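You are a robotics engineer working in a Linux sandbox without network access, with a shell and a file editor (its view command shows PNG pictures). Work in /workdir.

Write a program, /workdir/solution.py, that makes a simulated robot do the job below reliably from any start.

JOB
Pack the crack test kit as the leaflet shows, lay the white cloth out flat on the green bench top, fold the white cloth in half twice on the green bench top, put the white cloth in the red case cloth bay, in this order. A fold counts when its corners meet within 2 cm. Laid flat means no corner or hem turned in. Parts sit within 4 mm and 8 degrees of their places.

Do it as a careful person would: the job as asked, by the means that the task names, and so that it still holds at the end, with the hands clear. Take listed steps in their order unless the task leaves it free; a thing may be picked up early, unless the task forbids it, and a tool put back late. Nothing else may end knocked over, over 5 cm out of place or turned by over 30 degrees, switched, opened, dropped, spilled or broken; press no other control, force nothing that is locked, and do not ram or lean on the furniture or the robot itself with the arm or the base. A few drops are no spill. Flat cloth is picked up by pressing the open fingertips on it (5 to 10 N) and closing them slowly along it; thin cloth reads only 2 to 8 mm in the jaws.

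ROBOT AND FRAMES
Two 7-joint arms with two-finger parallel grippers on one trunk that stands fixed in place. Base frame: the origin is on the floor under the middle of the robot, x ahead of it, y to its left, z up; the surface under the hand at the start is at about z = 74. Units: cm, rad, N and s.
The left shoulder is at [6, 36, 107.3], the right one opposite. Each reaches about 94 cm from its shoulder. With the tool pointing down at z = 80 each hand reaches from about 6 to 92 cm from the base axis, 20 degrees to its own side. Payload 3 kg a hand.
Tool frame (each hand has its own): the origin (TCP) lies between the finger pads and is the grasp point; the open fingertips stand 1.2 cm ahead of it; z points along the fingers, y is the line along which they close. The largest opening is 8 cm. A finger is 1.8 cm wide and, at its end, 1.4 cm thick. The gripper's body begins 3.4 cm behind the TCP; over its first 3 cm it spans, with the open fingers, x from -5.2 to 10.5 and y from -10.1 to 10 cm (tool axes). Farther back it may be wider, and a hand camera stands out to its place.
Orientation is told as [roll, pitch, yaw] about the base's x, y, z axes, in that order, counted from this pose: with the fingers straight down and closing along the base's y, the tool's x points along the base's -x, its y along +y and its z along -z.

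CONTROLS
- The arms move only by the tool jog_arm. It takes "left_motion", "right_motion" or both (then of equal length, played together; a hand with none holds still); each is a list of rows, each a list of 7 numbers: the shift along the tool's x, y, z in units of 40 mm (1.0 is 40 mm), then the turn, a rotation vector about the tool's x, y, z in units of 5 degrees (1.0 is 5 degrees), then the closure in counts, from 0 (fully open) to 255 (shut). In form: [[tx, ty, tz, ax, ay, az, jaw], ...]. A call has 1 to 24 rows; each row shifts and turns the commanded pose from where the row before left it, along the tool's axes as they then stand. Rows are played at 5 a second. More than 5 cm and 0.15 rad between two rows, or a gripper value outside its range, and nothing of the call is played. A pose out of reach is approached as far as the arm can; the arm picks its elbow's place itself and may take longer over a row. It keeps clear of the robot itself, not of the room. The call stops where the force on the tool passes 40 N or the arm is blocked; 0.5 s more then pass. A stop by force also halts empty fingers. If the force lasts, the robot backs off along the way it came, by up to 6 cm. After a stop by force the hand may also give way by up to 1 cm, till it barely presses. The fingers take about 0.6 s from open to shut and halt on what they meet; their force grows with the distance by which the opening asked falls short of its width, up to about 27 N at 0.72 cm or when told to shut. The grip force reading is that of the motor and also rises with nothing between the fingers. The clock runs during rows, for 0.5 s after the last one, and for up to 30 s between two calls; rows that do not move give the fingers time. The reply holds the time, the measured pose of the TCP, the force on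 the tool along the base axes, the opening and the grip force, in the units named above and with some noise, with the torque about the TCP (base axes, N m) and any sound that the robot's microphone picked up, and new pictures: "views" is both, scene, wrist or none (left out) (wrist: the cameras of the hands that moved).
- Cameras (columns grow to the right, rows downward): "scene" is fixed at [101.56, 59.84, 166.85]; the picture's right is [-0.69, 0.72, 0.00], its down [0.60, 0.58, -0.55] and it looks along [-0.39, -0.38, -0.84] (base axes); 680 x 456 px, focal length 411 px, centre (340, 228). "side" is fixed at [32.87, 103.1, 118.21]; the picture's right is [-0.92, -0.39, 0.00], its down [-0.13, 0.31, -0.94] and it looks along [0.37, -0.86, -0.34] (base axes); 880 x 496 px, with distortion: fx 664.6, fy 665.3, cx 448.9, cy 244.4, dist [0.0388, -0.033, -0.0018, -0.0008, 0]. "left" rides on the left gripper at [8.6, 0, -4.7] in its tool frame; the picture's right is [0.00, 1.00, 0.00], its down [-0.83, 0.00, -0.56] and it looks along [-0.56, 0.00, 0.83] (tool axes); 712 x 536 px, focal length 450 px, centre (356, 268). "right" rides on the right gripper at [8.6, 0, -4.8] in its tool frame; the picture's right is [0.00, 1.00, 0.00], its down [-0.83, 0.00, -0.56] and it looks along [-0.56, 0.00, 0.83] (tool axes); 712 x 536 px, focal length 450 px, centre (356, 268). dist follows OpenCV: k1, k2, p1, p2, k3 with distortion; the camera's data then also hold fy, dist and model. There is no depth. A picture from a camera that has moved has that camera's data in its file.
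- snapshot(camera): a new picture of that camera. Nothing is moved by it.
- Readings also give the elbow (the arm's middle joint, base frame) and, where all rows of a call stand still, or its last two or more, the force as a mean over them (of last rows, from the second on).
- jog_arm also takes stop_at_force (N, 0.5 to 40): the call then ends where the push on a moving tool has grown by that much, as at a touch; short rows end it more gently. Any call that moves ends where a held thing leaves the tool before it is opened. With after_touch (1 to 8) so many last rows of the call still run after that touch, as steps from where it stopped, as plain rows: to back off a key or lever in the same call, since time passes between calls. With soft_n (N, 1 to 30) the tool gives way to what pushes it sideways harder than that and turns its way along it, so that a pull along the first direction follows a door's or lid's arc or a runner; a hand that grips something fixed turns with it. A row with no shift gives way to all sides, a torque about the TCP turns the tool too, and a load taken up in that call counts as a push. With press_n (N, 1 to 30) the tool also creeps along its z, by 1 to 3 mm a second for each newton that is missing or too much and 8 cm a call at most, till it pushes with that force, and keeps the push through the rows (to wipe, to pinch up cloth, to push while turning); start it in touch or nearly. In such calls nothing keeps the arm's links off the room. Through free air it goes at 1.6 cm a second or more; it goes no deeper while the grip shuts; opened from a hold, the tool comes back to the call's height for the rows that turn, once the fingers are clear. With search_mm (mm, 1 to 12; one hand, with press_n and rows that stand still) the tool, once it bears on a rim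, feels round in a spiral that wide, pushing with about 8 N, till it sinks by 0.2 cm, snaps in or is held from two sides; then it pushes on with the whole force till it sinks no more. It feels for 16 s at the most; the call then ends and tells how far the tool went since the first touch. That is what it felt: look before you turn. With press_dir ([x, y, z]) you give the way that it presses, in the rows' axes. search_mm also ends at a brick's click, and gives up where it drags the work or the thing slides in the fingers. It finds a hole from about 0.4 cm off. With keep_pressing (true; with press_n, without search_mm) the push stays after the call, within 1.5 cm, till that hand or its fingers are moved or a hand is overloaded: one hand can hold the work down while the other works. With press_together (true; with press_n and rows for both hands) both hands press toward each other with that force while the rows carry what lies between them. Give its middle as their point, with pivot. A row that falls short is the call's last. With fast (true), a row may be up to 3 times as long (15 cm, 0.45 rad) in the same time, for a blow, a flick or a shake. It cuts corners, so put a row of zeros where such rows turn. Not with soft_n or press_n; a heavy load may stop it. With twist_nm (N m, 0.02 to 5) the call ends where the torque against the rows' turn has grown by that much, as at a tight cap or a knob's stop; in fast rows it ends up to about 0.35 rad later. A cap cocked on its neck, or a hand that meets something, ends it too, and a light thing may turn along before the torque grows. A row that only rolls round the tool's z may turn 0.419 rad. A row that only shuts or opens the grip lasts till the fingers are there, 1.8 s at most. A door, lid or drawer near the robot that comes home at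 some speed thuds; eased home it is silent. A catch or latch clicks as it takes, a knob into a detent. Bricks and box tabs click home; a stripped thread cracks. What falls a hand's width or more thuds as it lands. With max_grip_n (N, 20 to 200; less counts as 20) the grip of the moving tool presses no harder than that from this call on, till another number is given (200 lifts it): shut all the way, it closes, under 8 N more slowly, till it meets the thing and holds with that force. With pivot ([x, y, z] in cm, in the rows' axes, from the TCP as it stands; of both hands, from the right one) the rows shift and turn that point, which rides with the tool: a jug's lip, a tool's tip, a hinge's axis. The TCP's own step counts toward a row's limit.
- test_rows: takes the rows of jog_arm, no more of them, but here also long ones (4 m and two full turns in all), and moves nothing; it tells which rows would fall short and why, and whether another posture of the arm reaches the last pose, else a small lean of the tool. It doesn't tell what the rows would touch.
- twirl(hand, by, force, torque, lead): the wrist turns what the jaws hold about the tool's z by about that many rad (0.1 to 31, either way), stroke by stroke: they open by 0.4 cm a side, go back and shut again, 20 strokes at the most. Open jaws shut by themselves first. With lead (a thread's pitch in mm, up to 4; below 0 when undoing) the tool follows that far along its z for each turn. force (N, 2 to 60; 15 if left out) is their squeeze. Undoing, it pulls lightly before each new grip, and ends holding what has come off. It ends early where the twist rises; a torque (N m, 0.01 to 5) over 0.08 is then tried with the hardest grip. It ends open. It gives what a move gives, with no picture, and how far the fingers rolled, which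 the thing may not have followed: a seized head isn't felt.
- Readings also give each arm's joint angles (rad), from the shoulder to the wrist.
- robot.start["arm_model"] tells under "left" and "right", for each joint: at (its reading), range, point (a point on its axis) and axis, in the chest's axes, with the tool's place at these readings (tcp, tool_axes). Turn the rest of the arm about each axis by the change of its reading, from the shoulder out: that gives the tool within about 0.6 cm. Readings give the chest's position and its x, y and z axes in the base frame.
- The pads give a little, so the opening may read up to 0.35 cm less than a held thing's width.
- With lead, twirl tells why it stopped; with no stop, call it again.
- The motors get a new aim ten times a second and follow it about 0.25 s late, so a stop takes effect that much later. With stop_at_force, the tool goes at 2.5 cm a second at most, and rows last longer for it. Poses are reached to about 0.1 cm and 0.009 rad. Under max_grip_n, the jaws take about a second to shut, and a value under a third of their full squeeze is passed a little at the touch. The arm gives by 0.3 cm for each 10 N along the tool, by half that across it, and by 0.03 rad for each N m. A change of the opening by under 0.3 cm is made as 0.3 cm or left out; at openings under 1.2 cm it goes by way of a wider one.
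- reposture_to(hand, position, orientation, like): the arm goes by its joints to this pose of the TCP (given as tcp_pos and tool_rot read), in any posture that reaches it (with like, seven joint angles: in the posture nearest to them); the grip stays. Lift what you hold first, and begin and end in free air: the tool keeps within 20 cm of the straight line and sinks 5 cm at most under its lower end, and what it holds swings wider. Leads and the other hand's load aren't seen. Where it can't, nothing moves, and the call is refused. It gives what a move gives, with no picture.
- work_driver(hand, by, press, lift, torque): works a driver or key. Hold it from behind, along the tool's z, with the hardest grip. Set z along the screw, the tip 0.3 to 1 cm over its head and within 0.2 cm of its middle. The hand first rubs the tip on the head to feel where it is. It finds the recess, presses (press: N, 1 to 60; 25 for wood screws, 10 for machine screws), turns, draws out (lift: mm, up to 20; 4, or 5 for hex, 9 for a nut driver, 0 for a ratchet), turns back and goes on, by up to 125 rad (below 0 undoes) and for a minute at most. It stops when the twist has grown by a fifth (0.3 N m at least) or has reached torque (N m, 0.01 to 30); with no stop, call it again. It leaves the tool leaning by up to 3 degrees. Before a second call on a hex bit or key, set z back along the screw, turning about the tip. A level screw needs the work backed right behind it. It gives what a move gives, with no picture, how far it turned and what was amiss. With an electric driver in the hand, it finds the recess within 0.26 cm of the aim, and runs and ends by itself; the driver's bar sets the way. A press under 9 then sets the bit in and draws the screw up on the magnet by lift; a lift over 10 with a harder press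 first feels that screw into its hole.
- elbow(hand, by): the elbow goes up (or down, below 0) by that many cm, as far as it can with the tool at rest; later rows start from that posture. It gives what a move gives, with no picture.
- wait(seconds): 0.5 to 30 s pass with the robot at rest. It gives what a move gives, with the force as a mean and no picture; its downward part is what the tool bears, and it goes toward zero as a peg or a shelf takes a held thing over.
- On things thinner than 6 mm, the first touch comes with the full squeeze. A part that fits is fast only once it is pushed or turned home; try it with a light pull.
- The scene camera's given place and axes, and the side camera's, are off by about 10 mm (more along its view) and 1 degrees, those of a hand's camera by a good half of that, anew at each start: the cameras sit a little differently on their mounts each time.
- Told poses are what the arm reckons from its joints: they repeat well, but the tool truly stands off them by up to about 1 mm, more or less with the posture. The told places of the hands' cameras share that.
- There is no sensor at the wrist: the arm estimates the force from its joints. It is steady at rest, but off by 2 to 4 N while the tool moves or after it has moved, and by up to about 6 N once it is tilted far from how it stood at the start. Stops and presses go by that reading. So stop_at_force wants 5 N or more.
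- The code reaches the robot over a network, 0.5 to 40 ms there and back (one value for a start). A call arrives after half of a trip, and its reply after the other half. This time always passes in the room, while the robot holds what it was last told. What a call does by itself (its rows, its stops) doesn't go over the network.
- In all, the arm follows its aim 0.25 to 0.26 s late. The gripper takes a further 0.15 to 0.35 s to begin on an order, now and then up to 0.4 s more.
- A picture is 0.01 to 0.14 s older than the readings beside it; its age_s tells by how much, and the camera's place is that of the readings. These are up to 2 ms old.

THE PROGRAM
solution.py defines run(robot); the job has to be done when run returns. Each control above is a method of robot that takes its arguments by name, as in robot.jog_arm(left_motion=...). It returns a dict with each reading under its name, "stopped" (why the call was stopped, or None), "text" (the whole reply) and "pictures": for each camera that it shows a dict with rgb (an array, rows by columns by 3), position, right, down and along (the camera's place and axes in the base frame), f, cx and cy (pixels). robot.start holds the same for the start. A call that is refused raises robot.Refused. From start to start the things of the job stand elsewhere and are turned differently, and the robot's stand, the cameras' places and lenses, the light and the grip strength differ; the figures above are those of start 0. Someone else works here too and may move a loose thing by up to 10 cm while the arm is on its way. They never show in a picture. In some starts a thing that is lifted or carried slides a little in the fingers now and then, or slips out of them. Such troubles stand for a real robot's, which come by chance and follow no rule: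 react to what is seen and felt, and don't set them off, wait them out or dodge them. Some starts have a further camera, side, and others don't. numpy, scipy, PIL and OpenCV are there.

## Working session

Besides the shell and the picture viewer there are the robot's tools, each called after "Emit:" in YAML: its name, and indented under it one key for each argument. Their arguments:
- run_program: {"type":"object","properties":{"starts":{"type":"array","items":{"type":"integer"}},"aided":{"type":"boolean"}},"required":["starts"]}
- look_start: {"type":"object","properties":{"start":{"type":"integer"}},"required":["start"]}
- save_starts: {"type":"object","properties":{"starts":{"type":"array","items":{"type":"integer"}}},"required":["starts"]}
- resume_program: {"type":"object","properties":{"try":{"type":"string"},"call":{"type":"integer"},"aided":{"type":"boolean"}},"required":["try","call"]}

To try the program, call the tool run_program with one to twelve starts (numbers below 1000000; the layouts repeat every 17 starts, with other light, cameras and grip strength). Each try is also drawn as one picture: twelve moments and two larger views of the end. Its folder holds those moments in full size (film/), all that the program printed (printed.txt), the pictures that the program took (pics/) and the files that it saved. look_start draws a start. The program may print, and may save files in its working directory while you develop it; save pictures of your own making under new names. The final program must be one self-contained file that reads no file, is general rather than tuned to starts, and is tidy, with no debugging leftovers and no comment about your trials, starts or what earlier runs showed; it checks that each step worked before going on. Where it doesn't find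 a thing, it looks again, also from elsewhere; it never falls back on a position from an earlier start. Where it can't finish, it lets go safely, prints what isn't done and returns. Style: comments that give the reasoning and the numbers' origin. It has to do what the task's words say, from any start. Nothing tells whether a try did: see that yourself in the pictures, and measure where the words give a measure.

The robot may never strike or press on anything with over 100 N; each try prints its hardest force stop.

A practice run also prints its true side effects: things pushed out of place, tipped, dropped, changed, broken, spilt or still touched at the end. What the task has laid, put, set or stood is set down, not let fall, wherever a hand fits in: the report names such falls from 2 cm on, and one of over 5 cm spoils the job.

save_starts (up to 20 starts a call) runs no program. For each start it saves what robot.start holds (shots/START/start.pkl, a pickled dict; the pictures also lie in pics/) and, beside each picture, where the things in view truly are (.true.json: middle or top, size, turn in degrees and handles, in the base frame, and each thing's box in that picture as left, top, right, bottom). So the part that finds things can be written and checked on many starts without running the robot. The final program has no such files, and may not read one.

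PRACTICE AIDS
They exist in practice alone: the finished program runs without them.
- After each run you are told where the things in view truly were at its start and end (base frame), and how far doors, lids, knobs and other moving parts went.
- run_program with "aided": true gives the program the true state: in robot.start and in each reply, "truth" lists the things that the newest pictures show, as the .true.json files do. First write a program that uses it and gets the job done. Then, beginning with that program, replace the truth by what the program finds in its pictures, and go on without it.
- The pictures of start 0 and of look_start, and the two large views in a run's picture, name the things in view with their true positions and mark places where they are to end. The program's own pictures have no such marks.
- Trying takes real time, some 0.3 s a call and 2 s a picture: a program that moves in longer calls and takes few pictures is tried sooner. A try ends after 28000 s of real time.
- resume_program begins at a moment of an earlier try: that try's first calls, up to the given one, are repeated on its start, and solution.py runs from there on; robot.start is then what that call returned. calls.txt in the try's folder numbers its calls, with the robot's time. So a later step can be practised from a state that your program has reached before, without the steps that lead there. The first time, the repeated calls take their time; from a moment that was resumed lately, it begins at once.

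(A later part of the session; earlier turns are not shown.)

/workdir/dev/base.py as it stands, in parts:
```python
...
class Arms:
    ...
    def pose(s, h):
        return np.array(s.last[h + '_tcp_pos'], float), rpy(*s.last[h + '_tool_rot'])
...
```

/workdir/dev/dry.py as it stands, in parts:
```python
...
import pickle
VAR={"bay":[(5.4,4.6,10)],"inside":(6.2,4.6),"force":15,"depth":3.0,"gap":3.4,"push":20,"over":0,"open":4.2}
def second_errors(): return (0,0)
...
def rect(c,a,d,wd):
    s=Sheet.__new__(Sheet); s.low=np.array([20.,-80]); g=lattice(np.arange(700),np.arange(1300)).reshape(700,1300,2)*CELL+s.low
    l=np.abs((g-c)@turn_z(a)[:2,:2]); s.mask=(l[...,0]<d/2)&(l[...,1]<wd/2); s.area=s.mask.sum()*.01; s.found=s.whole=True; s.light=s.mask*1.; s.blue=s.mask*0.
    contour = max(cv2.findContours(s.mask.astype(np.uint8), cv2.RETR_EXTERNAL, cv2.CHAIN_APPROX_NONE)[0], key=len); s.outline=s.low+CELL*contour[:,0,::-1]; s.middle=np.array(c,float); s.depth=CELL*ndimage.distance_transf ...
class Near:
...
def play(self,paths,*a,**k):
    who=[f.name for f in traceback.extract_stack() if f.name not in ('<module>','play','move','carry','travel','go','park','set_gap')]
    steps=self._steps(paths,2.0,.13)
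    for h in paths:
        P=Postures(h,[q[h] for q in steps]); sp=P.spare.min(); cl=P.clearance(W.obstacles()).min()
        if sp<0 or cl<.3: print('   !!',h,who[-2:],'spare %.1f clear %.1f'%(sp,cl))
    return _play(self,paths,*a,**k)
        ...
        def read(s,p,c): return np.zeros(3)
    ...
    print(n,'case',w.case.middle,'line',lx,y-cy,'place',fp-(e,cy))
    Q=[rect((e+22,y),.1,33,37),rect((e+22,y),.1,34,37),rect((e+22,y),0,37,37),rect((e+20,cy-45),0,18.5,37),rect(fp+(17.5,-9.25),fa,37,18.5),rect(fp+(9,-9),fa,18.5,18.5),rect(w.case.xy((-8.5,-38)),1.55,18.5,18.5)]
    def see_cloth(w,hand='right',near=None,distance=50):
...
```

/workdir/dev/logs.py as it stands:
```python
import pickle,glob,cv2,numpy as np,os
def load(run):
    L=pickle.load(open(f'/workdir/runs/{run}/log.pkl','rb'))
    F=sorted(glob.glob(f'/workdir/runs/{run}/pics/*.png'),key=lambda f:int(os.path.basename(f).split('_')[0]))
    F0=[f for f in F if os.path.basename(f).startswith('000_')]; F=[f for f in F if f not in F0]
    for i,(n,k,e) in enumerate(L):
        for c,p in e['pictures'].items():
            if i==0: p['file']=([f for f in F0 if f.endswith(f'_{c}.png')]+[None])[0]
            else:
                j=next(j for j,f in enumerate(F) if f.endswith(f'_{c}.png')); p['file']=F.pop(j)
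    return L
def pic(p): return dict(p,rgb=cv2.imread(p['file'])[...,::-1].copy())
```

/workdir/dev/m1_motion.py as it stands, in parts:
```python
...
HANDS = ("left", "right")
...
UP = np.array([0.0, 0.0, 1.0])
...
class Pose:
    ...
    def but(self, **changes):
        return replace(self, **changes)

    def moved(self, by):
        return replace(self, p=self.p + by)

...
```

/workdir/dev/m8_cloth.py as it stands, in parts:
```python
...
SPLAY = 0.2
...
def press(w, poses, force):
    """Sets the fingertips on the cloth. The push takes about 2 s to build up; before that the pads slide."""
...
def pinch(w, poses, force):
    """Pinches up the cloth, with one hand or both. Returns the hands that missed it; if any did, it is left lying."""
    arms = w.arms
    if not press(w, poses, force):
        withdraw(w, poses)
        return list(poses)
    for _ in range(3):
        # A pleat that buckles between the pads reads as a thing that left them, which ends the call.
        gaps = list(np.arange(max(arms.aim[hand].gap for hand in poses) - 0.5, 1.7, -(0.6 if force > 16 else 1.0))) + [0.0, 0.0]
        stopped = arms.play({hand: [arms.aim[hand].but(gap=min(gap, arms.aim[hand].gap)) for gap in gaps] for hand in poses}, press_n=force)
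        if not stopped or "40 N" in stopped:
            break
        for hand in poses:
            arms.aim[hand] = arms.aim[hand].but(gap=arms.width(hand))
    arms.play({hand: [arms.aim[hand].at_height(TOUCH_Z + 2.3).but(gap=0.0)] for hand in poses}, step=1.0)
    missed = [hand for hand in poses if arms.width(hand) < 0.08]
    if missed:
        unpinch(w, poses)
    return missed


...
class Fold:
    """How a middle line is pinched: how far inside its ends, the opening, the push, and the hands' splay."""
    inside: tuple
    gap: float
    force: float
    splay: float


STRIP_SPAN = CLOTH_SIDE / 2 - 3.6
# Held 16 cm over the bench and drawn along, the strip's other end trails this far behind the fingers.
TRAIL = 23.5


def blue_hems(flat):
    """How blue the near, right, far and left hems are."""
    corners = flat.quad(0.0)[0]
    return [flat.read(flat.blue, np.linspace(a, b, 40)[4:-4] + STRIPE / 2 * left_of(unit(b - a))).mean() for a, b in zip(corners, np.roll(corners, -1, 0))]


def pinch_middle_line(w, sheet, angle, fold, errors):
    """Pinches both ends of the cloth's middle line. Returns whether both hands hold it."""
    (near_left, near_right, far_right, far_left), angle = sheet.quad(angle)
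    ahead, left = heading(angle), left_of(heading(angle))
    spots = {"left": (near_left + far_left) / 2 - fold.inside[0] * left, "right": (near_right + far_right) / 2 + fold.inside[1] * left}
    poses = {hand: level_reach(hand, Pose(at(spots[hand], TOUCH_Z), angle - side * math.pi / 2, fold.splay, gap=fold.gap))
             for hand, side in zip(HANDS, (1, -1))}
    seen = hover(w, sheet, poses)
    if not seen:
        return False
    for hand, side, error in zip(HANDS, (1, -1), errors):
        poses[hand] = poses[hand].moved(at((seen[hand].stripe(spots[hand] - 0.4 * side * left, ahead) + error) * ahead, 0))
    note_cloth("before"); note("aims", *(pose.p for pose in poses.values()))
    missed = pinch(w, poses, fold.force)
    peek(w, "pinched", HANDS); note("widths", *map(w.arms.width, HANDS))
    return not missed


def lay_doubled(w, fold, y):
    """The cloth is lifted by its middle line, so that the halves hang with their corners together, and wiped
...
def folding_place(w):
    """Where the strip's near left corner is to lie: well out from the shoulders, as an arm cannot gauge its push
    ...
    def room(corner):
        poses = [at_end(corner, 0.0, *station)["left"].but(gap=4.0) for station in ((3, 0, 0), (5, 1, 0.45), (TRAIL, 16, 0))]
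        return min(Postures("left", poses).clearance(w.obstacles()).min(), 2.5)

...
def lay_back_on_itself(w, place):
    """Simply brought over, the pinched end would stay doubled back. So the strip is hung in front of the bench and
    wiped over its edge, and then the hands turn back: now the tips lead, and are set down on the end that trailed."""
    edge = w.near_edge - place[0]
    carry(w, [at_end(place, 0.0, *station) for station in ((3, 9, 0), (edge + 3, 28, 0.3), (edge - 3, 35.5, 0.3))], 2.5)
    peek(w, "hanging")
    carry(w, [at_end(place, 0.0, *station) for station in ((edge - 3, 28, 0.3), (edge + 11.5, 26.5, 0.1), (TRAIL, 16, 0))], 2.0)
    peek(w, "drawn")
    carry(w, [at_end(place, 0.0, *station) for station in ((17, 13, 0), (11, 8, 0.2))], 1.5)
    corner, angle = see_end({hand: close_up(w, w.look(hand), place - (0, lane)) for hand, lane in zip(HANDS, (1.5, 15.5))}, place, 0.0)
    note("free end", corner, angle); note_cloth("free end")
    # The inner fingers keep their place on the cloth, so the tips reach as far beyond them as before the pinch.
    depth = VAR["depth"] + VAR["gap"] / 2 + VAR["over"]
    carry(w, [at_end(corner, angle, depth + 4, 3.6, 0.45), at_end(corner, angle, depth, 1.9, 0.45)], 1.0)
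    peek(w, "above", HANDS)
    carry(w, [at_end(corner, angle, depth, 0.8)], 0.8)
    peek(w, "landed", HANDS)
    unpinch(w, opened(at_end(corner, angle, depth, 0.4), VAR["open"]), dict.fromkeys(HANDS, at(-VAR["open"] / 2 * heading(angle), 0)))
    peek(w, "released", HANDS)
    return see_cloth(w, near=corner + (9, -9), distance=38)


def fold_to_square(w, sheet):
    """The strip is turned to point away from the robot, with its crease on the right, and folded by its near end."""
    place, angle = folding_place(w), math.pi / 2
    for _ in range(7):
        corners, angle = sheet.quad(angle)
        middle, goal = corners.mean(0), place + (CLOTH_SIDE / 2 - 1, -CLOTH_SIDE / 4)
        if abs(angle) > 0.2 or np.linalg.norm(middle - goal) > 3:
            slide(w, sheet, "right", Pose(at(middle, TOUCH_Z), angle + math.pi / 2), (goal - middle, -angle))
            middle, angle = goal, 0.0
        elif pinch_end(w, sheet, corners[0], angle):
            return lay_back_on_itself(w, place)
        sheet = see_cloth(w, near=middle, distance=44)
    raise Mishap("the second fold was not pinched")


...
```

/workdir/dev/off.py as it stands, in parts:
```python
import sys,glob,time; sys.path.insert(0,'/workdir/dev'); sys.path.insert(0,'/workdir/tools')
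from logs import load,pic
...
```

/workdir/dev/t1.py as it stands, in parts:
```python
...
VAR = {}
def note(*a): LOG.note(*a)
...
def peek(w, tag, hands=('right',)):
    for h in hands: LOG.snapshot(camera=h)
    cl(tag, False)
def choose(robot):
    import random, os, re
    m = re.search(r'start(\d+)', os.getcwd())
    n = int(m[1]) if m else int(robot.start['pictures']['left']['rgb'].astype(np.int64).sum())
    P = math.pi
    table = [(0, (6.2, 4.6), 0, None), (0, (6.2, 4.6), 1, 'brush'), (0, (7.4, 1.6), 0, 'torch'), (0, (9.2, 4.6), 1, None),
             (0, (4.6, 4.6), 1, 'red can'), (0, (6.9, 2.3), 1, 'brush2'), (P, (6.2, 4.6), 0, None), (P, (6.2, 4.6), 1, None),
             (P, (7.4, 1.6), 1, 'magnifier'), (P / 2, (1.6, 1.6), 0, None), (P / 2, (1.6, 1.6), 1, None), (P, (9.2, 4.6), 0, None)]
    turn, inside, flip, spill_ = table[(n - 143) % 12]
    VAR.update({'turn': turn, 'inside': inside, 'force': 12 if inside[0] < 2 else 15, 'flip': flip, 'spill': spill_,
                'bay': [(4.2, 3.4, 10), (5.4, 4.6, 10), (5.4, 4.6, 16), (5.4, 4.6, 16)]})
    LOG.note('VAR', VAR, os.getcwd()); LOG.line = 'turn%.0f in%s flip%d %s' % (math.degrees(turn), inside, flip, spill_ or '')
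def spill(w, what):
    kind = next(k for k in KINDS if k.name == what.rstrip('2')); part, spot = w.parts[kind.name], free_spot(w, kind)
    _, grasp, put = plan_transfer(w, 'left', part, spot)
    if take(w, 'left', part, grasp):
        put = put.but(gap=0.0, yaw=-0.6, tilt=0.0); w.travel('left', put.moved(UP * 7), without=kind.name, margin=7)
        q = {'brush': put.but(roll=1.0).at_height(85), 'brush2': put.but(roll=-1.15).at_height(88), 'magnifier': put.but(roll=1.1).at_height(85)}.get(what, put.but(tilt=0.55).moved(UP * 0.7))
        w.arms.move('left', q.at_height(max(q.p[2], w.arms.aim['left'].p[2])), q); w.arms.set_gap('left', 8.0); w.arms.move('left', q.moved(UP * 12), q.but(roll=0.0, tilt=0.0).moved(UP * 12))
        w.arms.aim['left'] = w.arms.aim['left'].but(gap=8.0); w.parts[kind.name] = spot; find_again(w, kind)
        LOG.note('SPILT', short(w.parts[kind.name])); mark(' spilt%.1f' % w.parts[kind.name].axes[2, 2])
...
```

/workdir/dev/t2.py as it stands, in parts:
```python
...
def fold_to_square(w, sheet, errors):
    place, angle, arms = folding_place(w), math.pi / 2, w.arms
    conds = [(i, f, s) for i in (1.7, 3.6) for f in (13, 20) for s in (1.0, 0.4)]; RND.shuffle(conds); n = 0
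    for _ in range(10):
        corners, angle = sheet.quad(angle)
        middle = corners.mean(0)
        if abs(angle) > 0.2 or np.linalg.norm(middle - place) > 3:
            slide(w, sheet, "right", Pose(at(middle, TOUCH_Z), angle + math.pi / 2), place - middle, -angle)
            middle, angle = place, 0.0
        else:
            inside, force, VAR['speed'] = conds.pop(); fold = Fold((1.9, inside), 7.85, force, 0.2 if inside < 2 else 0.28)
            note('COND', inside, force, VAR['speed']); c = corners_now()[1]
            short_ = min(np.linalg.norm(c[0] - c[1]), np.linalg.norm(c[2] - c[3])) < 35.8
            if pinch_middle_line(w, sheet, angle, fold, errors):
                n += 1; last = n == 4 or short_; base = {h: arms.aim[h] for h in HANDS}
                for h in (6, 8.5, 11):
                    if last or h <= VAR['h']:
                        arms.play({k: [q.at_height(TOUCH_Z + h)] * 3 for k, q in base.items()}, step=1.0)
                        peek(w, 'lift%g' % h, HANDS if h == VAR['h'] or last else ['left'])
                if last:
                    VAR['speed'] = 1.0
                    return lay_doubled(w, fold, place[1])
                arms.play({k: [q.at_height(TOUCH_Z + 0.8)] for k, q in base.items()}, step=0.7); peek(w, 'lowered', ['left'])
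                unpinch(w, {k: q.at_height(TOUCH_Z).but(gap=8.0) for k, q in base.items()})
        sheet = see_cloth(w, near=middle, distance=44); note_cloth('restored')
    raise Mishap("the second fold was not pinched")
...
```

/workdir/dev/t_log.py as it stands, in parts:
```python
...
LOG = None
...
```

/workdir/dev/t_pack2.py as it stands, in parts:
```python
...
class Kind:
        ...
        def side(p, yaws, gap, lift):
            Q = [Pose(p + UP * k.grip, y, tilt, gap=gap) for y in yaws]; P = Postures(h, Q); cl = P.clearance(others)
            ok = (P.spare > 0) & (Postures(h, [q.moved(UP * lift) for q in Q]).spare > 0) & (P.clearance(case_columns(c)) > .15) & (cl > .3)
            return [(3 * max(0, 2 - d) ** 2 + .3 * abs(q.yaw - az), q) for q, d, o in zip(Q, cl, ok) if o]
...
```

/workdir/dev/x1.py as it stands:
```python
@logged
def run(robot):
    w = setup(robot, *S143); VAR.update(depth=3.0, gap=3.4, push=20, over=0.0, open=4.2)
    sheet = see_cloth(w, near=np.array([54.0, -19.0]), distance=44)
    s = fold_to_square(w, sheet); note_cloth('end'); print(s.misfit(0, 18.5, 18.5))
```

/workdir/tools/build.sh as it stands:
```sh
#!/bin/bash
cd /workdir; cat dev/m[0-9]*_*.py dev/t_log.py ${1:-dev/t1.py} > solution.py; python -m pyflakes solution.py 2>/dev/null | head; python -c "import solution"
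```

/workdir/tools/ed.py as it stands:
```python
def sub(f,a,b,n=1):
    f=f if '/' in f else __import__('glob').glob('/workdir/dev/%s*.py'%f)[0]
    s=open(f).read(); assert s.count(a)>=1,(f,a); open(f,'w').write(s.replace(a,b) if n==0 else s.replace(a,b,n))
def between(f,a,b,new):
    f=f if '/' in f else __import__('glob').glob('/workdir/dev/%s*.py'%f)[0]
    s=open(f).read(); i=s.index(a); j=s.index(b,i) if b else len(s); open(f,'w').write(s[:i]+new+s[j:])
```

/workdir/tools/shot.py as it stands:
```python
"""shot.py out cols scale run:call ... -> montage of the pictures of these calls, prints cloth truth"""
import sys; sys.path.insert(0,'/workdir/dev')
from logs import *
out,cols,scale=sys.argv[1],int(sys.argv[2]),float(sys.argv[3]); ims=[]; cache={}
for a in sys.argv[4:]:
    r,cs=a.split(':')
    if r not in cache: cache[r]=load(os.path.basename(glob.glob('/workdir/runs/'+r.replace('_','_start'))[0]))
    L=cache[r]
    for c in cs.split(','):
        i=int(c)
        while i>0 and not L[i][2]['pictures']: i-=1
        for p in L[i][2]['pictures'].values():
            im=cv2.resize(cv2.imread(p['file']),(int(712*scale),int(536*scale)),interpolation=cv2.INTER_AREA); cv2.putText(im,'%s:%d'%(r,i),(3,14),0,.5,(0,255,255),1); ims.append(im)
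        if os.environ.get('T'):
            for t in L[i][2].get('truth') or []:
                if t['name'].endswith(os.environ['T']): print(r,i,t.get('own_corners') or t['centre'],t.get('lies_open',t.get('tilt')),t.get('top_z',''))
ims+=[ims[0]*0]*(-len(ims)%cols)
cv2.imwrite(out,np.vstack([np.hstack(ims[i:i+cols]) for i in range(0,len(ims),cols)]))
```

Emit:
resume_program:
  try: "064_start143"
  call: 207
  aided: true

```text
start 143: the program ran to its end; ended at 523 s after 62 calls; force stops 0; side effects: none; picture: runs/065_start143/film.png
truly, at the start (base frame, cm): blue cleaner can middle [54.9, -1.2, 81.5], turned 86.0 degrees; red dye can middle [69.6, -4.2, 81.5], turned 13.0 degrees; white developer can middle [69.9, 4.8, 81.5], turned 13.0 degrees; inspection torch middle [62.4, 0.1, 79.6], turned -160.0 degrees; stand magnifier middle [77.1, -6.0, 76.3], turned -165.0 degrees; brass block brush middle [45.8, 2.7, 76.0], turned -33.0 degrees; white cloth middle [61.4, -36.5, 74.6], its own corners [[50.0, -37.2, 74.2], [45.7, -54.3, 74.1], [75.2, -38.2, 74.1], [77.2, -17.1, 74.1]], 54% lying open; green bench top top [65.5, -5.0, 74.0], turned -90.0 degrees; red case cloth bay top [50.9, 28.8, 74.4], turned -90.0 degrees; red case middle [55.5, 25.0, 76.4], turned -90.0 degrees
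truly, at the end (base frame, cm): blue cleaner can middle [67.5, 35.4, 81.9], turned 86.0 degrees; red dye can middle [67.5, 25.9, 81.9], turned 13.0 degrees; white developer can middle [67.5, 16.5, 81.9], turned 1.0 degrees; inspection torch middle [59.6, 13.6, 80.0], turned -148.0 degrees; stand magnifier middle [53.4, 13.6, 76.7], turned 177.0 degrees; brass block brush middle [44.6, 13.7, 76.4], turned -90.0 degrees; white cloth middle [56.3, -15.0, 74.8], its own corners [[47.9, 0.4, 74.1], [48.5, -1.8, 74.3], [61.6, -22.3, 74.7], [43.2, -28.3, 74.1]], 37% lying open; green bench top top [65.5, -5.0, 74.0], turned -90.0 degrees; red case cloth bay top [50.9, 28.8, 74.4], turned -90.0 degrees; red case middle [55.5, 25.0, 76.4], turned -90.0 degrees
[16 438s] end [44.25 -5.09] 0.03
16 before A[81.9 -4.  74.1] B[44.8 -5.  74.3] C[44.3 -5.5 74.1] D[81.6 -3.8 74.1] 75.4 max 37.63
26 pinched A[80.6 -4.8 74.1] B[44.4 -5.8 74.4] C[44.  -6.  74.1] D[80.3 -4.5 74.1] 75.4 max 36.62
[26 460s] widths 3.39 3.40
[33 476s] end [44.15 -5.81] -0.04
33 before A[80.6 -4.8 74.1] B[44.4 -5.8 74.4] C[44.  -6.  74.1] D[80.3 -4.5 74.1] 75.4 max 36.62
40 pinched A[79.9 -5.4 74.1] B[45.6 -6.5 74.6] C[43.  -6.6 74.1] D[79.7 -5.3 74.1] 77.3 max 36.92
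[40 490s] widths 0.21 0.21
42 hanging A[28.8 -3.1 76.8] B[ 29.   -4.1 109.4] C[ 28.4 -25.4  93.5] D[ 31.5 -19.8  72.1] 111.0 max 40.55
45 drawn A[49.8  0.4 74.2] B[67.8 -4.2 89.4] C[ 60.8 -23.3  75.9] D[ 42.5 -28.   74.1] 91.5 max 37.96
[48 504s] free end [48.7  -0.61] -0.10
48 free end A[49.8  0.4 74.2] B[55.  -4.2 81.8] C[ 61.1 -23.2  75. ] D[ 42.5 -28.   74.1] 83.6 max 29.32
51 above A[48.9  0.6 74.2] B[51.  -1.1 76.2] C[ 60.9 -22.7  74.6] D[ 42.4 -28.3  74.1] 77.6 max 29.62
54 landed A[49.   0.8 74.2] B[51.8 -1.2 74.3] C[ 61.4 -22.5  74.7] D[ 42.9 -28.3  74.1] 77.3 max 29.73
59 released A[47.9  0.4 74.1] B[48.5 -1.8 74.3] C[ 61.6 -22.3  74.7] D[ 43.2 -28.3  74.1] 77.3 max 29.08
62 end A[47.9  0.4 74.1] B[48.5 -1.8 74.3] C[ 61.6 -22.3  74.7] D[ 43.2 -28.3  74.1] 77.3 max 29.08
(np.float64(0.2188588107186682), np.float64(13.135207094539648), np.float64(0.5136898686485404))
```

```bash
cd /workdir; cut -c1-250 runs/065_start143/notes.txt; cat > /tmp/k5.py <<'E'
import sys; sys.path.insert(0,'/workdir/dev')
from logs import *
L=load(sys.argv[1])
for i in range(int(sys.argv[2]),int(sys.argv[3])):
    n,k,e=L[i]
    if n=='jog_arm': print(i,round(e['t']),len(k.get('left_motion',k.get('right_motion'))),k.get('press_n'),e['left_tcp_pos'],e['right_tcp_pos'],e['left_width'],e['right_width'],e['left_wrist_force'],e['right_wrist_force'],(e['stopped'] or '')[:80])
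E
python3 /tmp/k5.py 065_start143 12 42; python3 tools/shot.py view/a.png 3 0.6 065_143:15,16,39,40,42,62
```

```text
[16 438s] end [44.25 -5.09] 0.03
[21 448s] STOP stopped in row 3 (left hand): the held thing left the tool; the commanded pose is now the measured one
[26 460s] widths 3.39 3.40
[33 476s] end [44.15 -5.81] -0.04
[40 490s] widths 0.21 0.21
[48 504s] free end [48.7  -0.61] -0.10
13 434 15 None [35.9, 51.86, 110.07] [47.69, -21.26, 88.03] 7.99 3.4 [0.3, -0.8, -0.6] [1.0, -1.2, 0.3] 
14 438 18 None [47.02, -6.45, 88.16] [47.66, -21.21, 88.0] 3.4 3.4 [-1.1, -0.8, 0.4] [0.9, -0.4, 1.6] 
17 440 3 None [47.35, -6.7, 77.97] [47.75, -21.58, 77.83] 3.4 3.4 [-0.2, -1.0, -0.6] [1.4, -0.4, 2.0] 
18 441 3 None [47.3, -6.68, 76.1] [47.76, -21.52, 76.09] 3.4 3.4 [0.8, -1.5, -0.4] [0.1, 0.8, 0.4] 
19 444 13 20 [47.53, -7.16, 75.57] [47.82, -21.41, 75.55] 3.4 3.42 [-1.7, 2.9, 19.8] [-2.0, -2.6, 21.1] 
20 446 4 20 [47.58, -7.25, 75.58] [47.82, -21.31, 75.61] 0.78 0.22 [0.3, 0.2, 20.2] [-0.4, -1.3, 17.4] 
21 448 3 None [47.39, -7.04, 76.78] [47.76, -21.29, 77.04] 0.0 0.22 [0.6, -0.3, -0.9] [1.0, 1.0, -2.2] stopped in row 3 (left hand): the held thing left the tool; the commanded pose i
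22 448 2 None [47.08, -6.6, 75.73] [47.71, -21.49, 75.87] 0.0 0.22 [-0.6, -1.2, 0.3] [0.7, -1.2, 5.2] 
23 459 22 7 [47.17, -6.74, 75.59] [47.69, -21.44, 75.62] 3.37 3.39 [-1.0, -0.9, 7.4] [1.3, 0.4, 6.7] 
24 460 4 None [47.21, -6.53, 87.48] [47.62, -21.45, 87.61] 3.39 3.4 [-0.3, -0.2, -0.9] [2.3, 0.9, -2.4] 
27 464 18 None [36.05, 51.97, 109.97] [47.61, -21.4, 87.64] 7.99 3.4 [-0.4, -1.0, -0.1] [1.7, -0.4, -0.2] 
28 468 15 None [36.15, 51.95, 109.94] [64.39, -13.58, 109.59] 7.99 7.99 [0.4, -1.9, -0.3] [0.8, 0.0, -1.4] 
30 472 14 None [36.13, 51.95, 109.93] [47.18, -21.55, 88.07] 7.99 3.4 [0.9, -1.1, -0.8] [0.9, 0.4, -0.3] 
31 476 18 None [46.9, -6.78, 88.02] [47.15, -21.52, 88.11] 3.39 3.4 [-0.3, -0.3, -1.3] [0.5, 0.3, -0.1] 
34 478 3 None [47.02, -7.67, 77.96] [46.43, -22.45, 78.01] 3.39 3.4 [-0.3, -1.4, -0.3] [1.0, -0.5, 1.0] 
35 479 3 None [46.98, -7.82, 76.12] [46.45, -22.5, 76.19] 3.39 3.4 [0.2, -0.9, -0.6] [1.9, -0.2, 1.4] 
36 482 13 20 [47.2, -8.07, 75.56] [46.47, -22.32, 75.56] 3.4 3.42 [-3.6, 3.0, 19.5] [-0.4, -2.0, 19.0] 
37 489 4 20 [47.25, -8.3, 75.58] [46.49, -22.22, 75.54] 0.76 0.45 [-2.2, 0.4, 23.4] [-3.0, -0.3, 30.3] 
38 490 3 None [47.06, -8.14, 76.76] [46.44, -22.26, 77.07] 0.21 0.21 [-0.3, -1.1, -1.7] [1.8, 0.1, -1.0] 
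41 494 17 None [31.05, -5.68, 110.96] [31.03, -20.51, 110.91] 0.21 0.21 [0.8, -5.1, -0.3] [2.9, 4.6, -2.2] 
```

View /workdir/view/a.png

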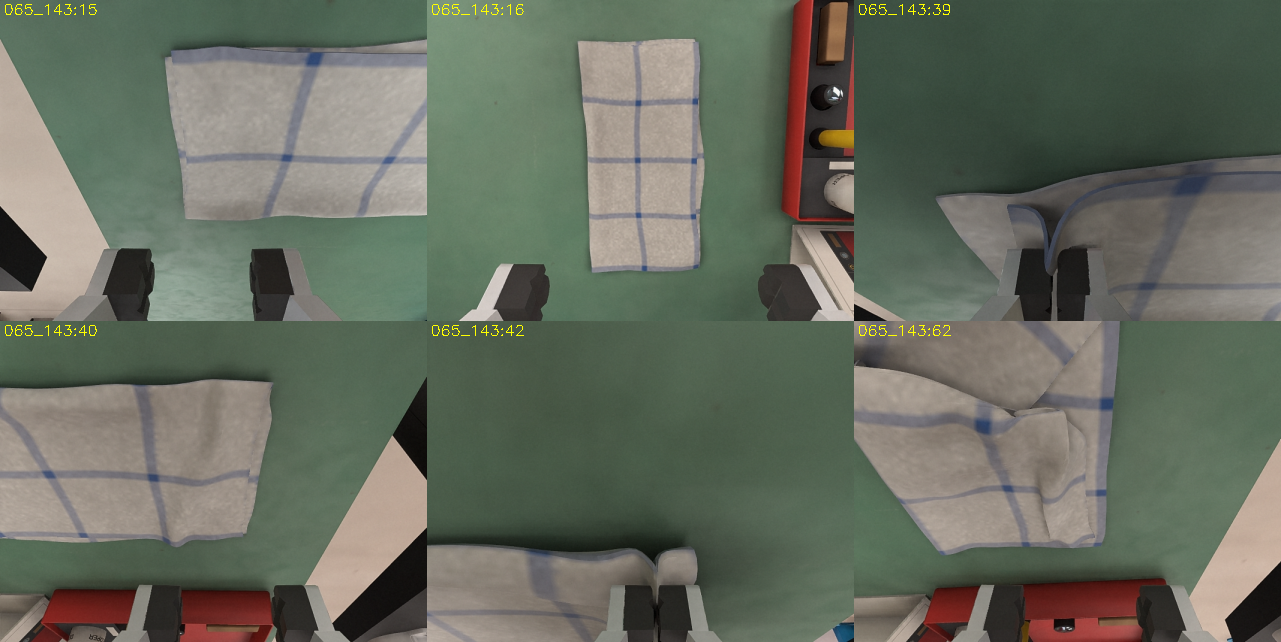

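```bash
cd /workdir; cat > /tmp/e2.py <<'E'
import sys; sys.path.insert(0,'/workdir/tools')
from ed import *
sub('m8','((3, 9, 0), (edge + 3, 28, 0.3), (edge - 3, 35.5, 0.3))','((4, 9, 0), (edge + 3, 25, 0.3), (edge - 3, 32.5, 0.3))')
sub('m8','((edge - 3, 28, 0.3), (edge + 11.5, 26.5, 0.1), (TRAIL, 16, 0))','((edge - 3, 24.5, 0.3), (edge + 10, 23, 0.1), (TRAIL, 12, 0))')
sub('m8','((17, 13, 0), (11, 8, 0.2))','((18.5, 10.5, 0), (13.5, 7.5, 0.2))')
sub('m8','TRAIL = 23.5','TRAIL = 23.8')
sub('m8','# Held 16 cm','# Held 12 cm')
sub('m8','((3, 0, 0), (5, 1, 0.45), (TRAIL, 16, 0))','((4.7, 0, 0), (8, 1, 0.45), (TRAIL, 12, 0))')
sub('m8','["left"].but(gap=4.0) for station','["left"].but(gap=7.0) for station')
sub('m8','depth + 4, 3.6, 0.45','depth + 3, 3.8, 0.45')
sub('/workdir/dev/x1.py','depth=3.0, gap=3.4, push=20, over=0.0, open=4.2','depth=4.9, gap=6.2, push=18, over=0.0, open=6.9')
E
python3 /tmp/e2.py; cat dev/x_util.py dev/x1.py > /tmp/x.py; bash tools/build.sh /tmp/x.py
```

```text
(no output)
```

Emit:
resume_program:
  try: "064_start143"
  call: 207
  aided: true

```text
start 143: the program ran to its end; ended at 485 s after 46 calls; force stops 0; side effects: none; picture: runs/066_start143/film.png
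truly, at the start (base frame, cm): blue cleaner can middle [54.9, -1.2, 81.5], turned 86.0 degrees; red dye can middle [69.6, -4.2, 81.5], turned 13.0 degrees; white developer can middle [69.9, 4.8, 81.5], turned 13.0 degrees; inspection torch middle [62.4, 0.1, 79.6], turned -160.0 degrees; stand magnifier middle [77.1, -6.0, 76.3], turned -165.0 degrees; brass block brush middle [45.8, 2.7, 76.0], turned -33.0 degrees; white cloth middle [61.4, -36.5, 74.6], its own corners [[50.0, -37.2, 74.2], [45.7, -54.3, 74.1], [75.2, -38.2, 74.1], [77.2, -17.1, 74.1]], 54% lying open; green bench top top [65.5, -5.0, 74.0], turned -90.0 degrees; red case cloth bay top [50.9, 28.8, 74.4], turned -90.0 degrees; red case middle [55.5, 25.0, 76.4], turned -90.0 degrees
truly, at the end (base frame, cm): blue cleaner can middle [67.5, 35.4, 81.9], turned 86.0 degrees; red dye can middle [67.5, 25.9, 81.9], turned 13.0 degrees; white developer can middle [67.5, 16.5, 81.9], turned 1.0 degrees; inspection torch middle [59.6, 13.6, 80.0], turned -148.0 degrees; stand magnifier middle [53.4, 13.6, 76.7], turned 177.0 degrees; brass block brush middle [44.6, 13.7, 76.4], turned -90.0 degrees; white cloth middle [56.1, -13.2, 74.6], its own corners [[45.8, -4.1, 74.1], [50.1, -4.0, 74.6], [51.2, -4.9, 74.3], [44.5, -6.5, 74.2]], 28% lying open; green bench top top [65.5, -5.0, 74.0], turned -90.0 degrees; red case cloth bay top [50.9, 28.8, 74.4], turned -90.0 degrees
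[16 439s] end [44.46 -4.95] 0.02
16 before A[81.9 -3.8 74.1] B[44.8 -4.8 74.3] C[44.4 -5.4 74.1] D[81.6 -3.5 74.1] 75.4 max 37.53
24 pinched A[80.  -4.8 74.1] B[48.3 -5.7 74.3] C[47.1 -5.7 74.1] D[79.7 -4.5 74.1] 78.0 max 32.91
[24 452s] widths 0.39 0.85
26 hanging A[29.8 -5.1 75.8] B[ 29.2  -4.3 105.3] C[ 28.6  -4.2 103.8] D[26.7 -6.8 74.9] 108.7 max 30.60
29 drawn A[47.  -4.  74.1] B[68.8 -4.4 84.6] C[68.5 -4.3 83.1] D[45.7 -6.4 74.2] 88.1 max 25.41
[32 465s] free end [47.   -3.86] 0.00
32 free end A[47.  -4.  74.1] B[58.  -4.4 80.4] C[57.5 -4.3 78.9] D[45.7 -6.4 74.2] 83.7 max 13.92
35 above A[47.  -4.  74.1] B[53.  -4.4 75.6] C[53.1 -4.4 74.2] D[45.7 -6.4 74.2] 78.1 max 7.70
38 landed A[47.  -4.  74.1] B[53.7 -4.4 74.9] C[52.9 -4.9 74.2] D[45.7 -6.4 74.3] 77.0 max 8.27
43 released A[45.8 -4.1 74.1] B[50.1 -4.  74.6] C[51.2 -4.9 74.3] D[44.5 -6.5 74.2] 77.3 max 6.89
46 end A[45.8 -4.1 74.1] B[50.1 -4.  74.6] C[51.2 -4.9 74.3] D[44.5 -6.5 74.2] 77.3 max 6.89
(np.float64(0.5105519265375804), np.float64(3.134862188534285), np.float64(1.784141813938823))
```

```bash
cd /workdir; python3 /tmp/k5.py 066_start143 17 46; ls runs/066_start143/pics | grep png | tr '\n' ' '; python3 - <<'E'
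import cv2,glob,numpy as np
fs=sorted(glob.glob('/workdir/runs/066_start143/pics/*.png'))[-13:]
ims=[]
for f in fs:
    im=cv2.resize(cv2.imread(f),(427,322),interpolation=cv2.INTER_AREA); cv2.putText(im,f.split('/')[-1],(3,14),0,.5,(0,255,255),1); ims.append(im)
ims+=[ims[0]*0]*(-len(ims)%4)
cv2.imwrite('/workdir/view/a.png',np.vstack([np.hstack(ims[i:i+4]) for i in range(0,len(ims),4)]))
E
```

```text
17 441 3 None [49.23, -6.69, 78.05] [49.6, -21.42, 77.96] 6.2 6.2 [-0.2, -0.8, -0.7] [1.1, 0.6, 0.8] 
18 442 3 None [49.38, -6.62, 76.1] [49.63, -21.46, 76.07] 6.2 6.2 [0.1, -0.8, 0.5] [0.4, -0.3, 2.5] 
19 445 13 18 [49.64, -6.88, 75.6] [49.7, -21.32, 75.55] 6.2 6.22 [-1.8, 1.6, 18.5] [0.7, -2.0, 16.5] 
20 449 9 18 [49.74, -7.03, 75.63] [49.75, -21.2, 75.65] 1.9 1.96 [-0.9, -0.2, 1.6] [2.3, -0.6, 0.2] stopped in row 7 (right hand): the held thing left the tool; the commanded pose 
21 451 2 18 [49.73, -7.33, 75.61] [49.84, -21.07, 75.58] 0.78 0.91 [-2.1, -0.5, 16.3] [-2.5, -1.7, 21.2] 
22 452 3 None [49.63, -7.19, 76.97] [49.77, -21.06, 77.14] 0.39 0.85 [-0.3, -1.1, -0.9] [2.4, -0.1, -3.3] 
25 456 17 None [31.03, -5.66, 107.85] [31.19, -20.37, 108.06] 0.39 0.85 [0.2, -0.7, -1.0] [0.3, 2.6, -1.7] 
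27 462 24 None [65.93, -5.88, 89.03] [66.1, -20.8, 89.01] 0.39 0.85 [-1.2, -3.6, 0.5] [1.0, 3.2, 2.1] 
28 463 2 None [69.86, -5.76, 87.56] [69.79, -20.71, 87.39] 0.39 0.85 [0.6, -3.7, 0.3] [0.0, 3.6, 0.7] 
30 465 8 None [59.62, -5.78, 83.05] [59.43, -20.75, 82.93] 0.39 0.85 [0.5, -2.8, -0.8] [2.9, 3.4, -0.3] 
33 468 8 None [55.21, -5.56, 77.41] [55.05, -20.52, 77.34] 0.39 0.85 [0.3, -3.0, 0.2] [3.7, 3.5, -0.3] 
36 469 5 None [55.21, -5.58, 76.37] [55.02, -20.58, 76.41] 0.38 0.85 [-0.6, -4.1, 0.9] [1.9, 2.8, 3.9] 
39 470 1 None [55.14, -5.64, 76.28] [54.98, -20.6, 76.2] 0.38 0.85 [-0.1, -4.6, 1.2] [0.6, 3.4, 3.0] 
40 476 22 7 [51.97, -5.68, 75.65] [51.56, -20.52, 75.68] 6.9 6.87 [1.9, -1.5, 7.6] [4.6, -2.2, 6.2] 
41 477 4 None [51.97, -5.56, 87.51] [51.51, -20.43, 87.72] 6.87 6.87 [0.1, -0.7, -1.0] [2.4, 0.3, 0.0] 
44 481 18 None [35.96, 51.93, 110.09] [51.54, -20.44, 87.7] 7.88 6.87 [0.6, -0.8, -0.8] [0.6, 1.3, 0.1] 
45 485 15 None [36.0, 51.9, 110.11] [60.6, -12.87, 103.24] 7.88 7.77 [0.4, -1.0, -1.7] [-0.4, -0.3, -2.2] 
239_right.png 241_right.png 244_right.png 252_right.png 255_left.png 256_right.png 263_left.png 264_right.png 267_right.png 270_right.png 272_left.png 273_right.png 275_left.png 276_right.png 278_left.png 279_right.png 283_left.png 284_right.png 288_right.png 
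```

View /workdir/view/a.png

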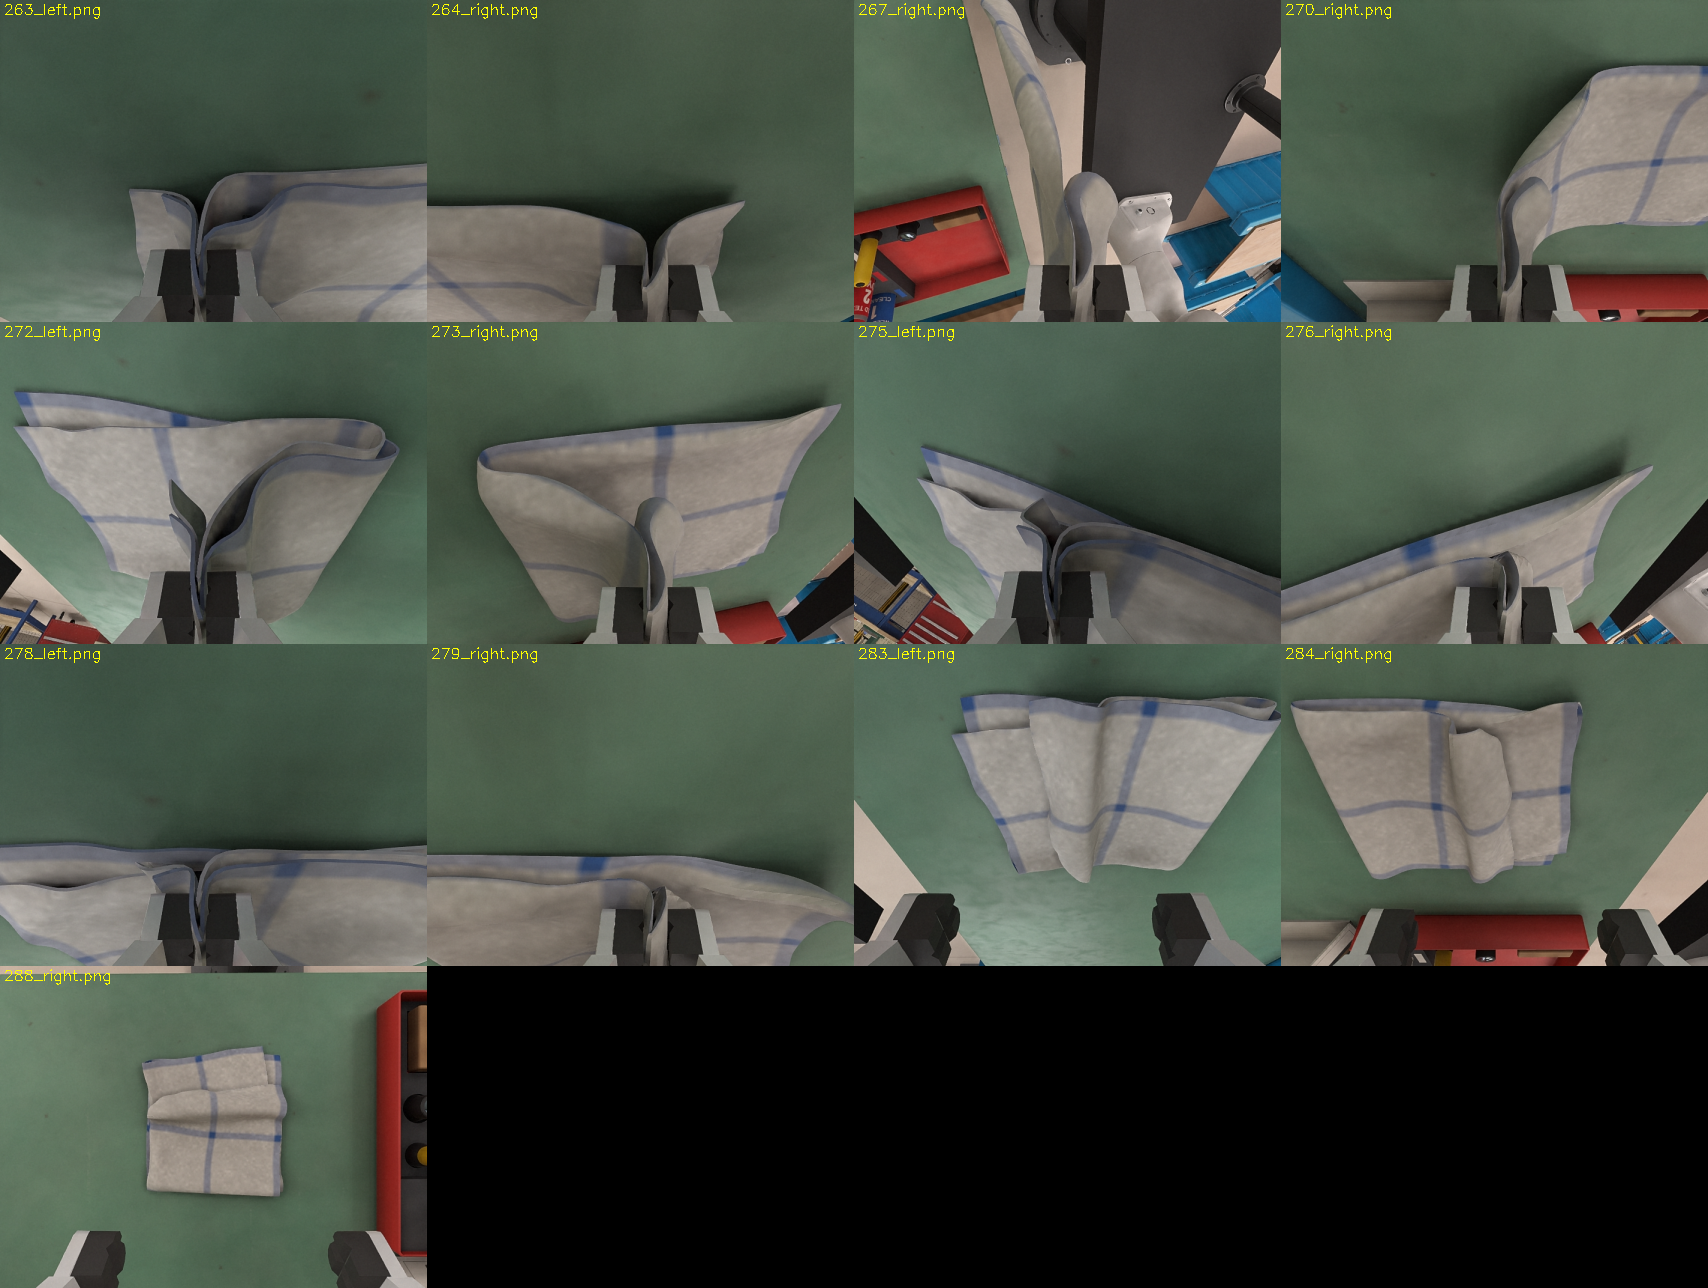

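```bash
cd /workdir; cp dev/m8_cloth.py dev/m8_methodX.bak; cp dev/m8_middlelift.bak dev/m8_cloth.py
cat > /tmp/e3.py <<'E'
import sys; sys.path.insert(0,'/workdir/tools')
from ed import *
between('m8','def turn_flat(w, flat, turn):','def pinch_middle_line(', '''def push_up_ridge(w, poses, by):
    """Closes the pressing fingers a little and lifts them off; the ridge between them stays."""
    arms = w.arms
    if press(w, poses, 17):
        arms.play({hand: [arms.aim[hand].but(gap=pose.gap - by * share) for share in (0.25, 0.5, 0.75, 1, 1)] for hand, pose in poses.items()}, press_n=17)
    arms.play({hand: [pose.moved(UP * 2.4).but(gap=arms.aim[hand].gap)] for hand, pose in poses.items()}, step=1.0)
    arms.play({hand: [pose.moved(UP * 2.4)] for hand, pose in poses.items()})
    peek(w, "ridge", HANDS)


''')
sub('m8','''    missed = pinch(w, poses, fold.force)
''','''    if fold.ridge:
        push_up_ridge(w, poses, fold.ridge)
    missed = pinch(w, poses, fold.force)
''')
sub('m8','''    splay: float

''','''    splay: float
    ridge: float = 0.0

''')
between('m8','FIRST_FOLD = Fold(','def blue_hems','')
sub('m8','''    if force > 16 and len(poses) == 2: peek(w, "shut", HANDS)
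''','')
sub('m8','-(0.6 if force > 16 else 1.0)','-(0.6 if min(pose.gap for pose in poses.values()) > 7 else 1.0)')
between('m8','def fold_to_square(w, sheet):','    for _ in range(7):','''def fold_to_square(w, sheet):
    """The strip is turned to point away from the robot, its blue end near, and folded as before."""
    _, right, _, left = blue_hems(sheet)
    place, angle = folding_place(w), math.copysign(math.pi / 2, right - left)
    # The first crease then lies on the side where the blue end was.
    fold, errors = (Fold((1.7, 1.9), 7.95, VAR["push"], SPLAY, VAR["ridge"]), (-0.3, -0.42)) if left > right else \\
                   (Fold((1.9, 1.7), 7.95, VAR["push"], SPLAY, VAR["ridge"]), (-0.42, -0.3))
''')
sub('m8','pinch_middle_line(w, sheet, angle, SECOND_FOLD, second_errors())','pinch_middle_line(w, sheet, angle, fold, errors)')
sub('m8','lay_doubled(w, SECOND_FOLD, place[1])','lay_doubled(w, fold, place[1])')
between('/workdir/dev/t1.py',"    P = math.pi","def spill",'''    table = [((9.2, 2.3), 2.2, 17), ((9.2, 4.6), 2.2, 11), ((7.4, 2.3), 2.2, 17), ((9.2, 2.3), 2.2, 11), ((9.2, 4.6), 2.2, 17), ((7.4, 2.3), 2.2, 11),
             ((9.2, 2.3), 1.5, 17), ((9.2, 4.6), 1.5, 11), ((7.4, 2.3), 1.5, 17), ((9.2, 2.3), 2.9, 11), ((9.2, 4.6), 2.9, 17), ((7.4, 2.3), 2.9, 11)]
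    inside, ridge, push = table[(n - 155) % 12]
    VAR.update({'inside': inside, 'force': 15, 'ridge': ridge, 'push': push, 'spill': None,
                'bay': [(4.2, 3.4, 10), (5.4, 4.6, 10), (5.4, 4.6, 16), (5.4, 4.6, 16)]})
    LOG.note('VAR', VAR, os.getcwd()); LOG.line = 'in%s ridge%.1f %dN' % (inside, ridge, push)
''')
s=open('/workdir/dev/dry.py').read()
s=s.replace("rect(fp+(17.5,-9.25),fa,37,18.5),rect(fp+(9,-9),fa,18.5,18.5)","rect(fp,fa,37,18.5),rect((e+20,fp[1]),fa,18.5,18.5)").replace('"depth":3.0','"ridge":2.2').replace('"inside":(6.2,4.6)','"inside":(9.2,2.3)')
open('/workdir/dev/dry.py','w').write(s)
E
python3 /tmp/e3.py; bash tools/build.sh; python3 dev/dry.py "(3,8,11)" 2>&1 | tail -30; grep -n "def blue_hems" -A6 dev/m8_cloth.py; cat > /tmp/k6.py <<'E'
__name__='x'
exec(open('/workdir/dev/off.py').read())
E
sed -n 1,40p dev/off.py
```

```text
3 case [50.5 20. ] line 34.8 -43.0 place [ 26.8 -38. ]
   !! right ['lay_flat', 'spread'] spare -0.3 clear 2.7
  rows 954.0
8 case [65.5 35. ] line 31.0 -53.0 place [ 22.5 -38. ]
slide (array([-4.,  2.]), 0.0)
   !! left ['spread', 'unpinch'] spare -0.0 clear 2.4
  rows 951.0
11 case [60.5 20. ] line 34.0 -43.0 place [ 22.5 -43. ]
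slide (array([-4., -2.]), 0.0)
   !! left ['spread', 'unpinch'] spare 0.3 clear -0.1
   !! left ['fold_to_strip', 'lay_doubled'] spare -0.2 clear 3.6
   !! left ['lay_doubled', 'withdraw'] spare -0.0 clear 5.7
   !! left ['fold_to_square', 'lay_doubled'] spare -0.5 clear 2.2
   !! left ['lay_doubled', 'withdraw'] spare -0.3 clear 3.9
  rows 971.0
422:def blue_hems(flat):
423-    """How blue the near, right, far and left hems are."""
424-    corners = flat.quad(0.0)[0]
425-    return [flat.read(flat.blue, np.linspace(a, b, 40)[4:-4] + STRIPE / 2 * left_of(unit(b - a))).mean() for a, b in zip(corners, np.roll(corners, -1, 0))]
426-
427-
428-def push_up_ridge(w, poses, by):
import sys,glob,time; sys.path.insert(0,'/workdir/dev'); sys.path.insert(0,'/workdir/tools')
from logs import load,pic
from mont import mont
for f in sorted(glob.glob('/workdir/dev/m[0-9]*_*.py')): exec(compile(open(f).read(),f,'exec'))
np.set_printoptions(precision=2,suppress=True,linewidth=170)
def shots(run,h='left'):
    """(index, picture, hand pose, truth) for each picture of that hand"""
    L=load(run); out=[]; last=None
    for i,(n,k,e) in enumerate(L):
        if h+'_tcp_pos' in e: last=e
        if h in e['pictures'] and e['pictures'][h].get('file'):
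            r,p,y=last[h+'_tool_rot']
            out.append((i,e['pictures'][h],Pose(np.array(last[h+'_tcp_pos']),y,-p,r,last[h+'_width']),{t['name']:t for t in e.get('truth',[])}))
    return out
def mk(s,cam): return View(pic(s[1]),cam,s[2])
PAL=dict(bench=(0,130,0),red=(0,0,255),blue=(255,0,0),yellow=(0,255,255),wood=(0,110,200),white=(255,255,255),dark=(110,110,110))
def classes(v):
    im=np.zeros(v.sharp.shape,np.float32)
    for c,col in PAL.items():
        m=v.map(c)[...,None]; im=im*(1-m)+m*np.float32(col)
    return im.astype(np.uint8)
def bgr(v): return v.picture['rgb'][...,::-1].copy()

def draw(im,v,P,shown=None,col=(0,255,255),mount=None):
    uv=v.project(P,mount)
    for i,q in enumerate(uv):
        if (shown is None or shown[i]) and abs(q).max()<3000: cv2.circle(im,(int(q[0]*16),int(q[1]*16)),16,col,-1,cv2.LINE_AA,4)
    return im
NAMES={'blue can':'blue cleaner can','red can':'red dye can','white can':'white developer can','torch':'inspection torch','magnifier':'stand magnifier','brush':'brass block brush'}
def mounts(run):
    import re
    for l in open(f'/workdir/runs/{run}/notes.txt'):
        if 'mounts' in l: return [np.array(m.split(),float) for m in re.findall(r'\[([^\]]*)\]',l)[1:]]
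def calib(run):
    """left camera, case: calibrated offline from the first five views (cached)"""
    import pickle,os
    f=f'/tmp/cal_{run}.pkl'; S=shots(run); cam=Camera(); V=[mk(x,cam) for x in S[1:6]]
    if not os.path.exists(f):
        case,_=calibrate(V,search_case(V[:1])[0],(1,1,.05),()); m=cam.mount
        R=shots(run,'right'); rc=Camera()
```

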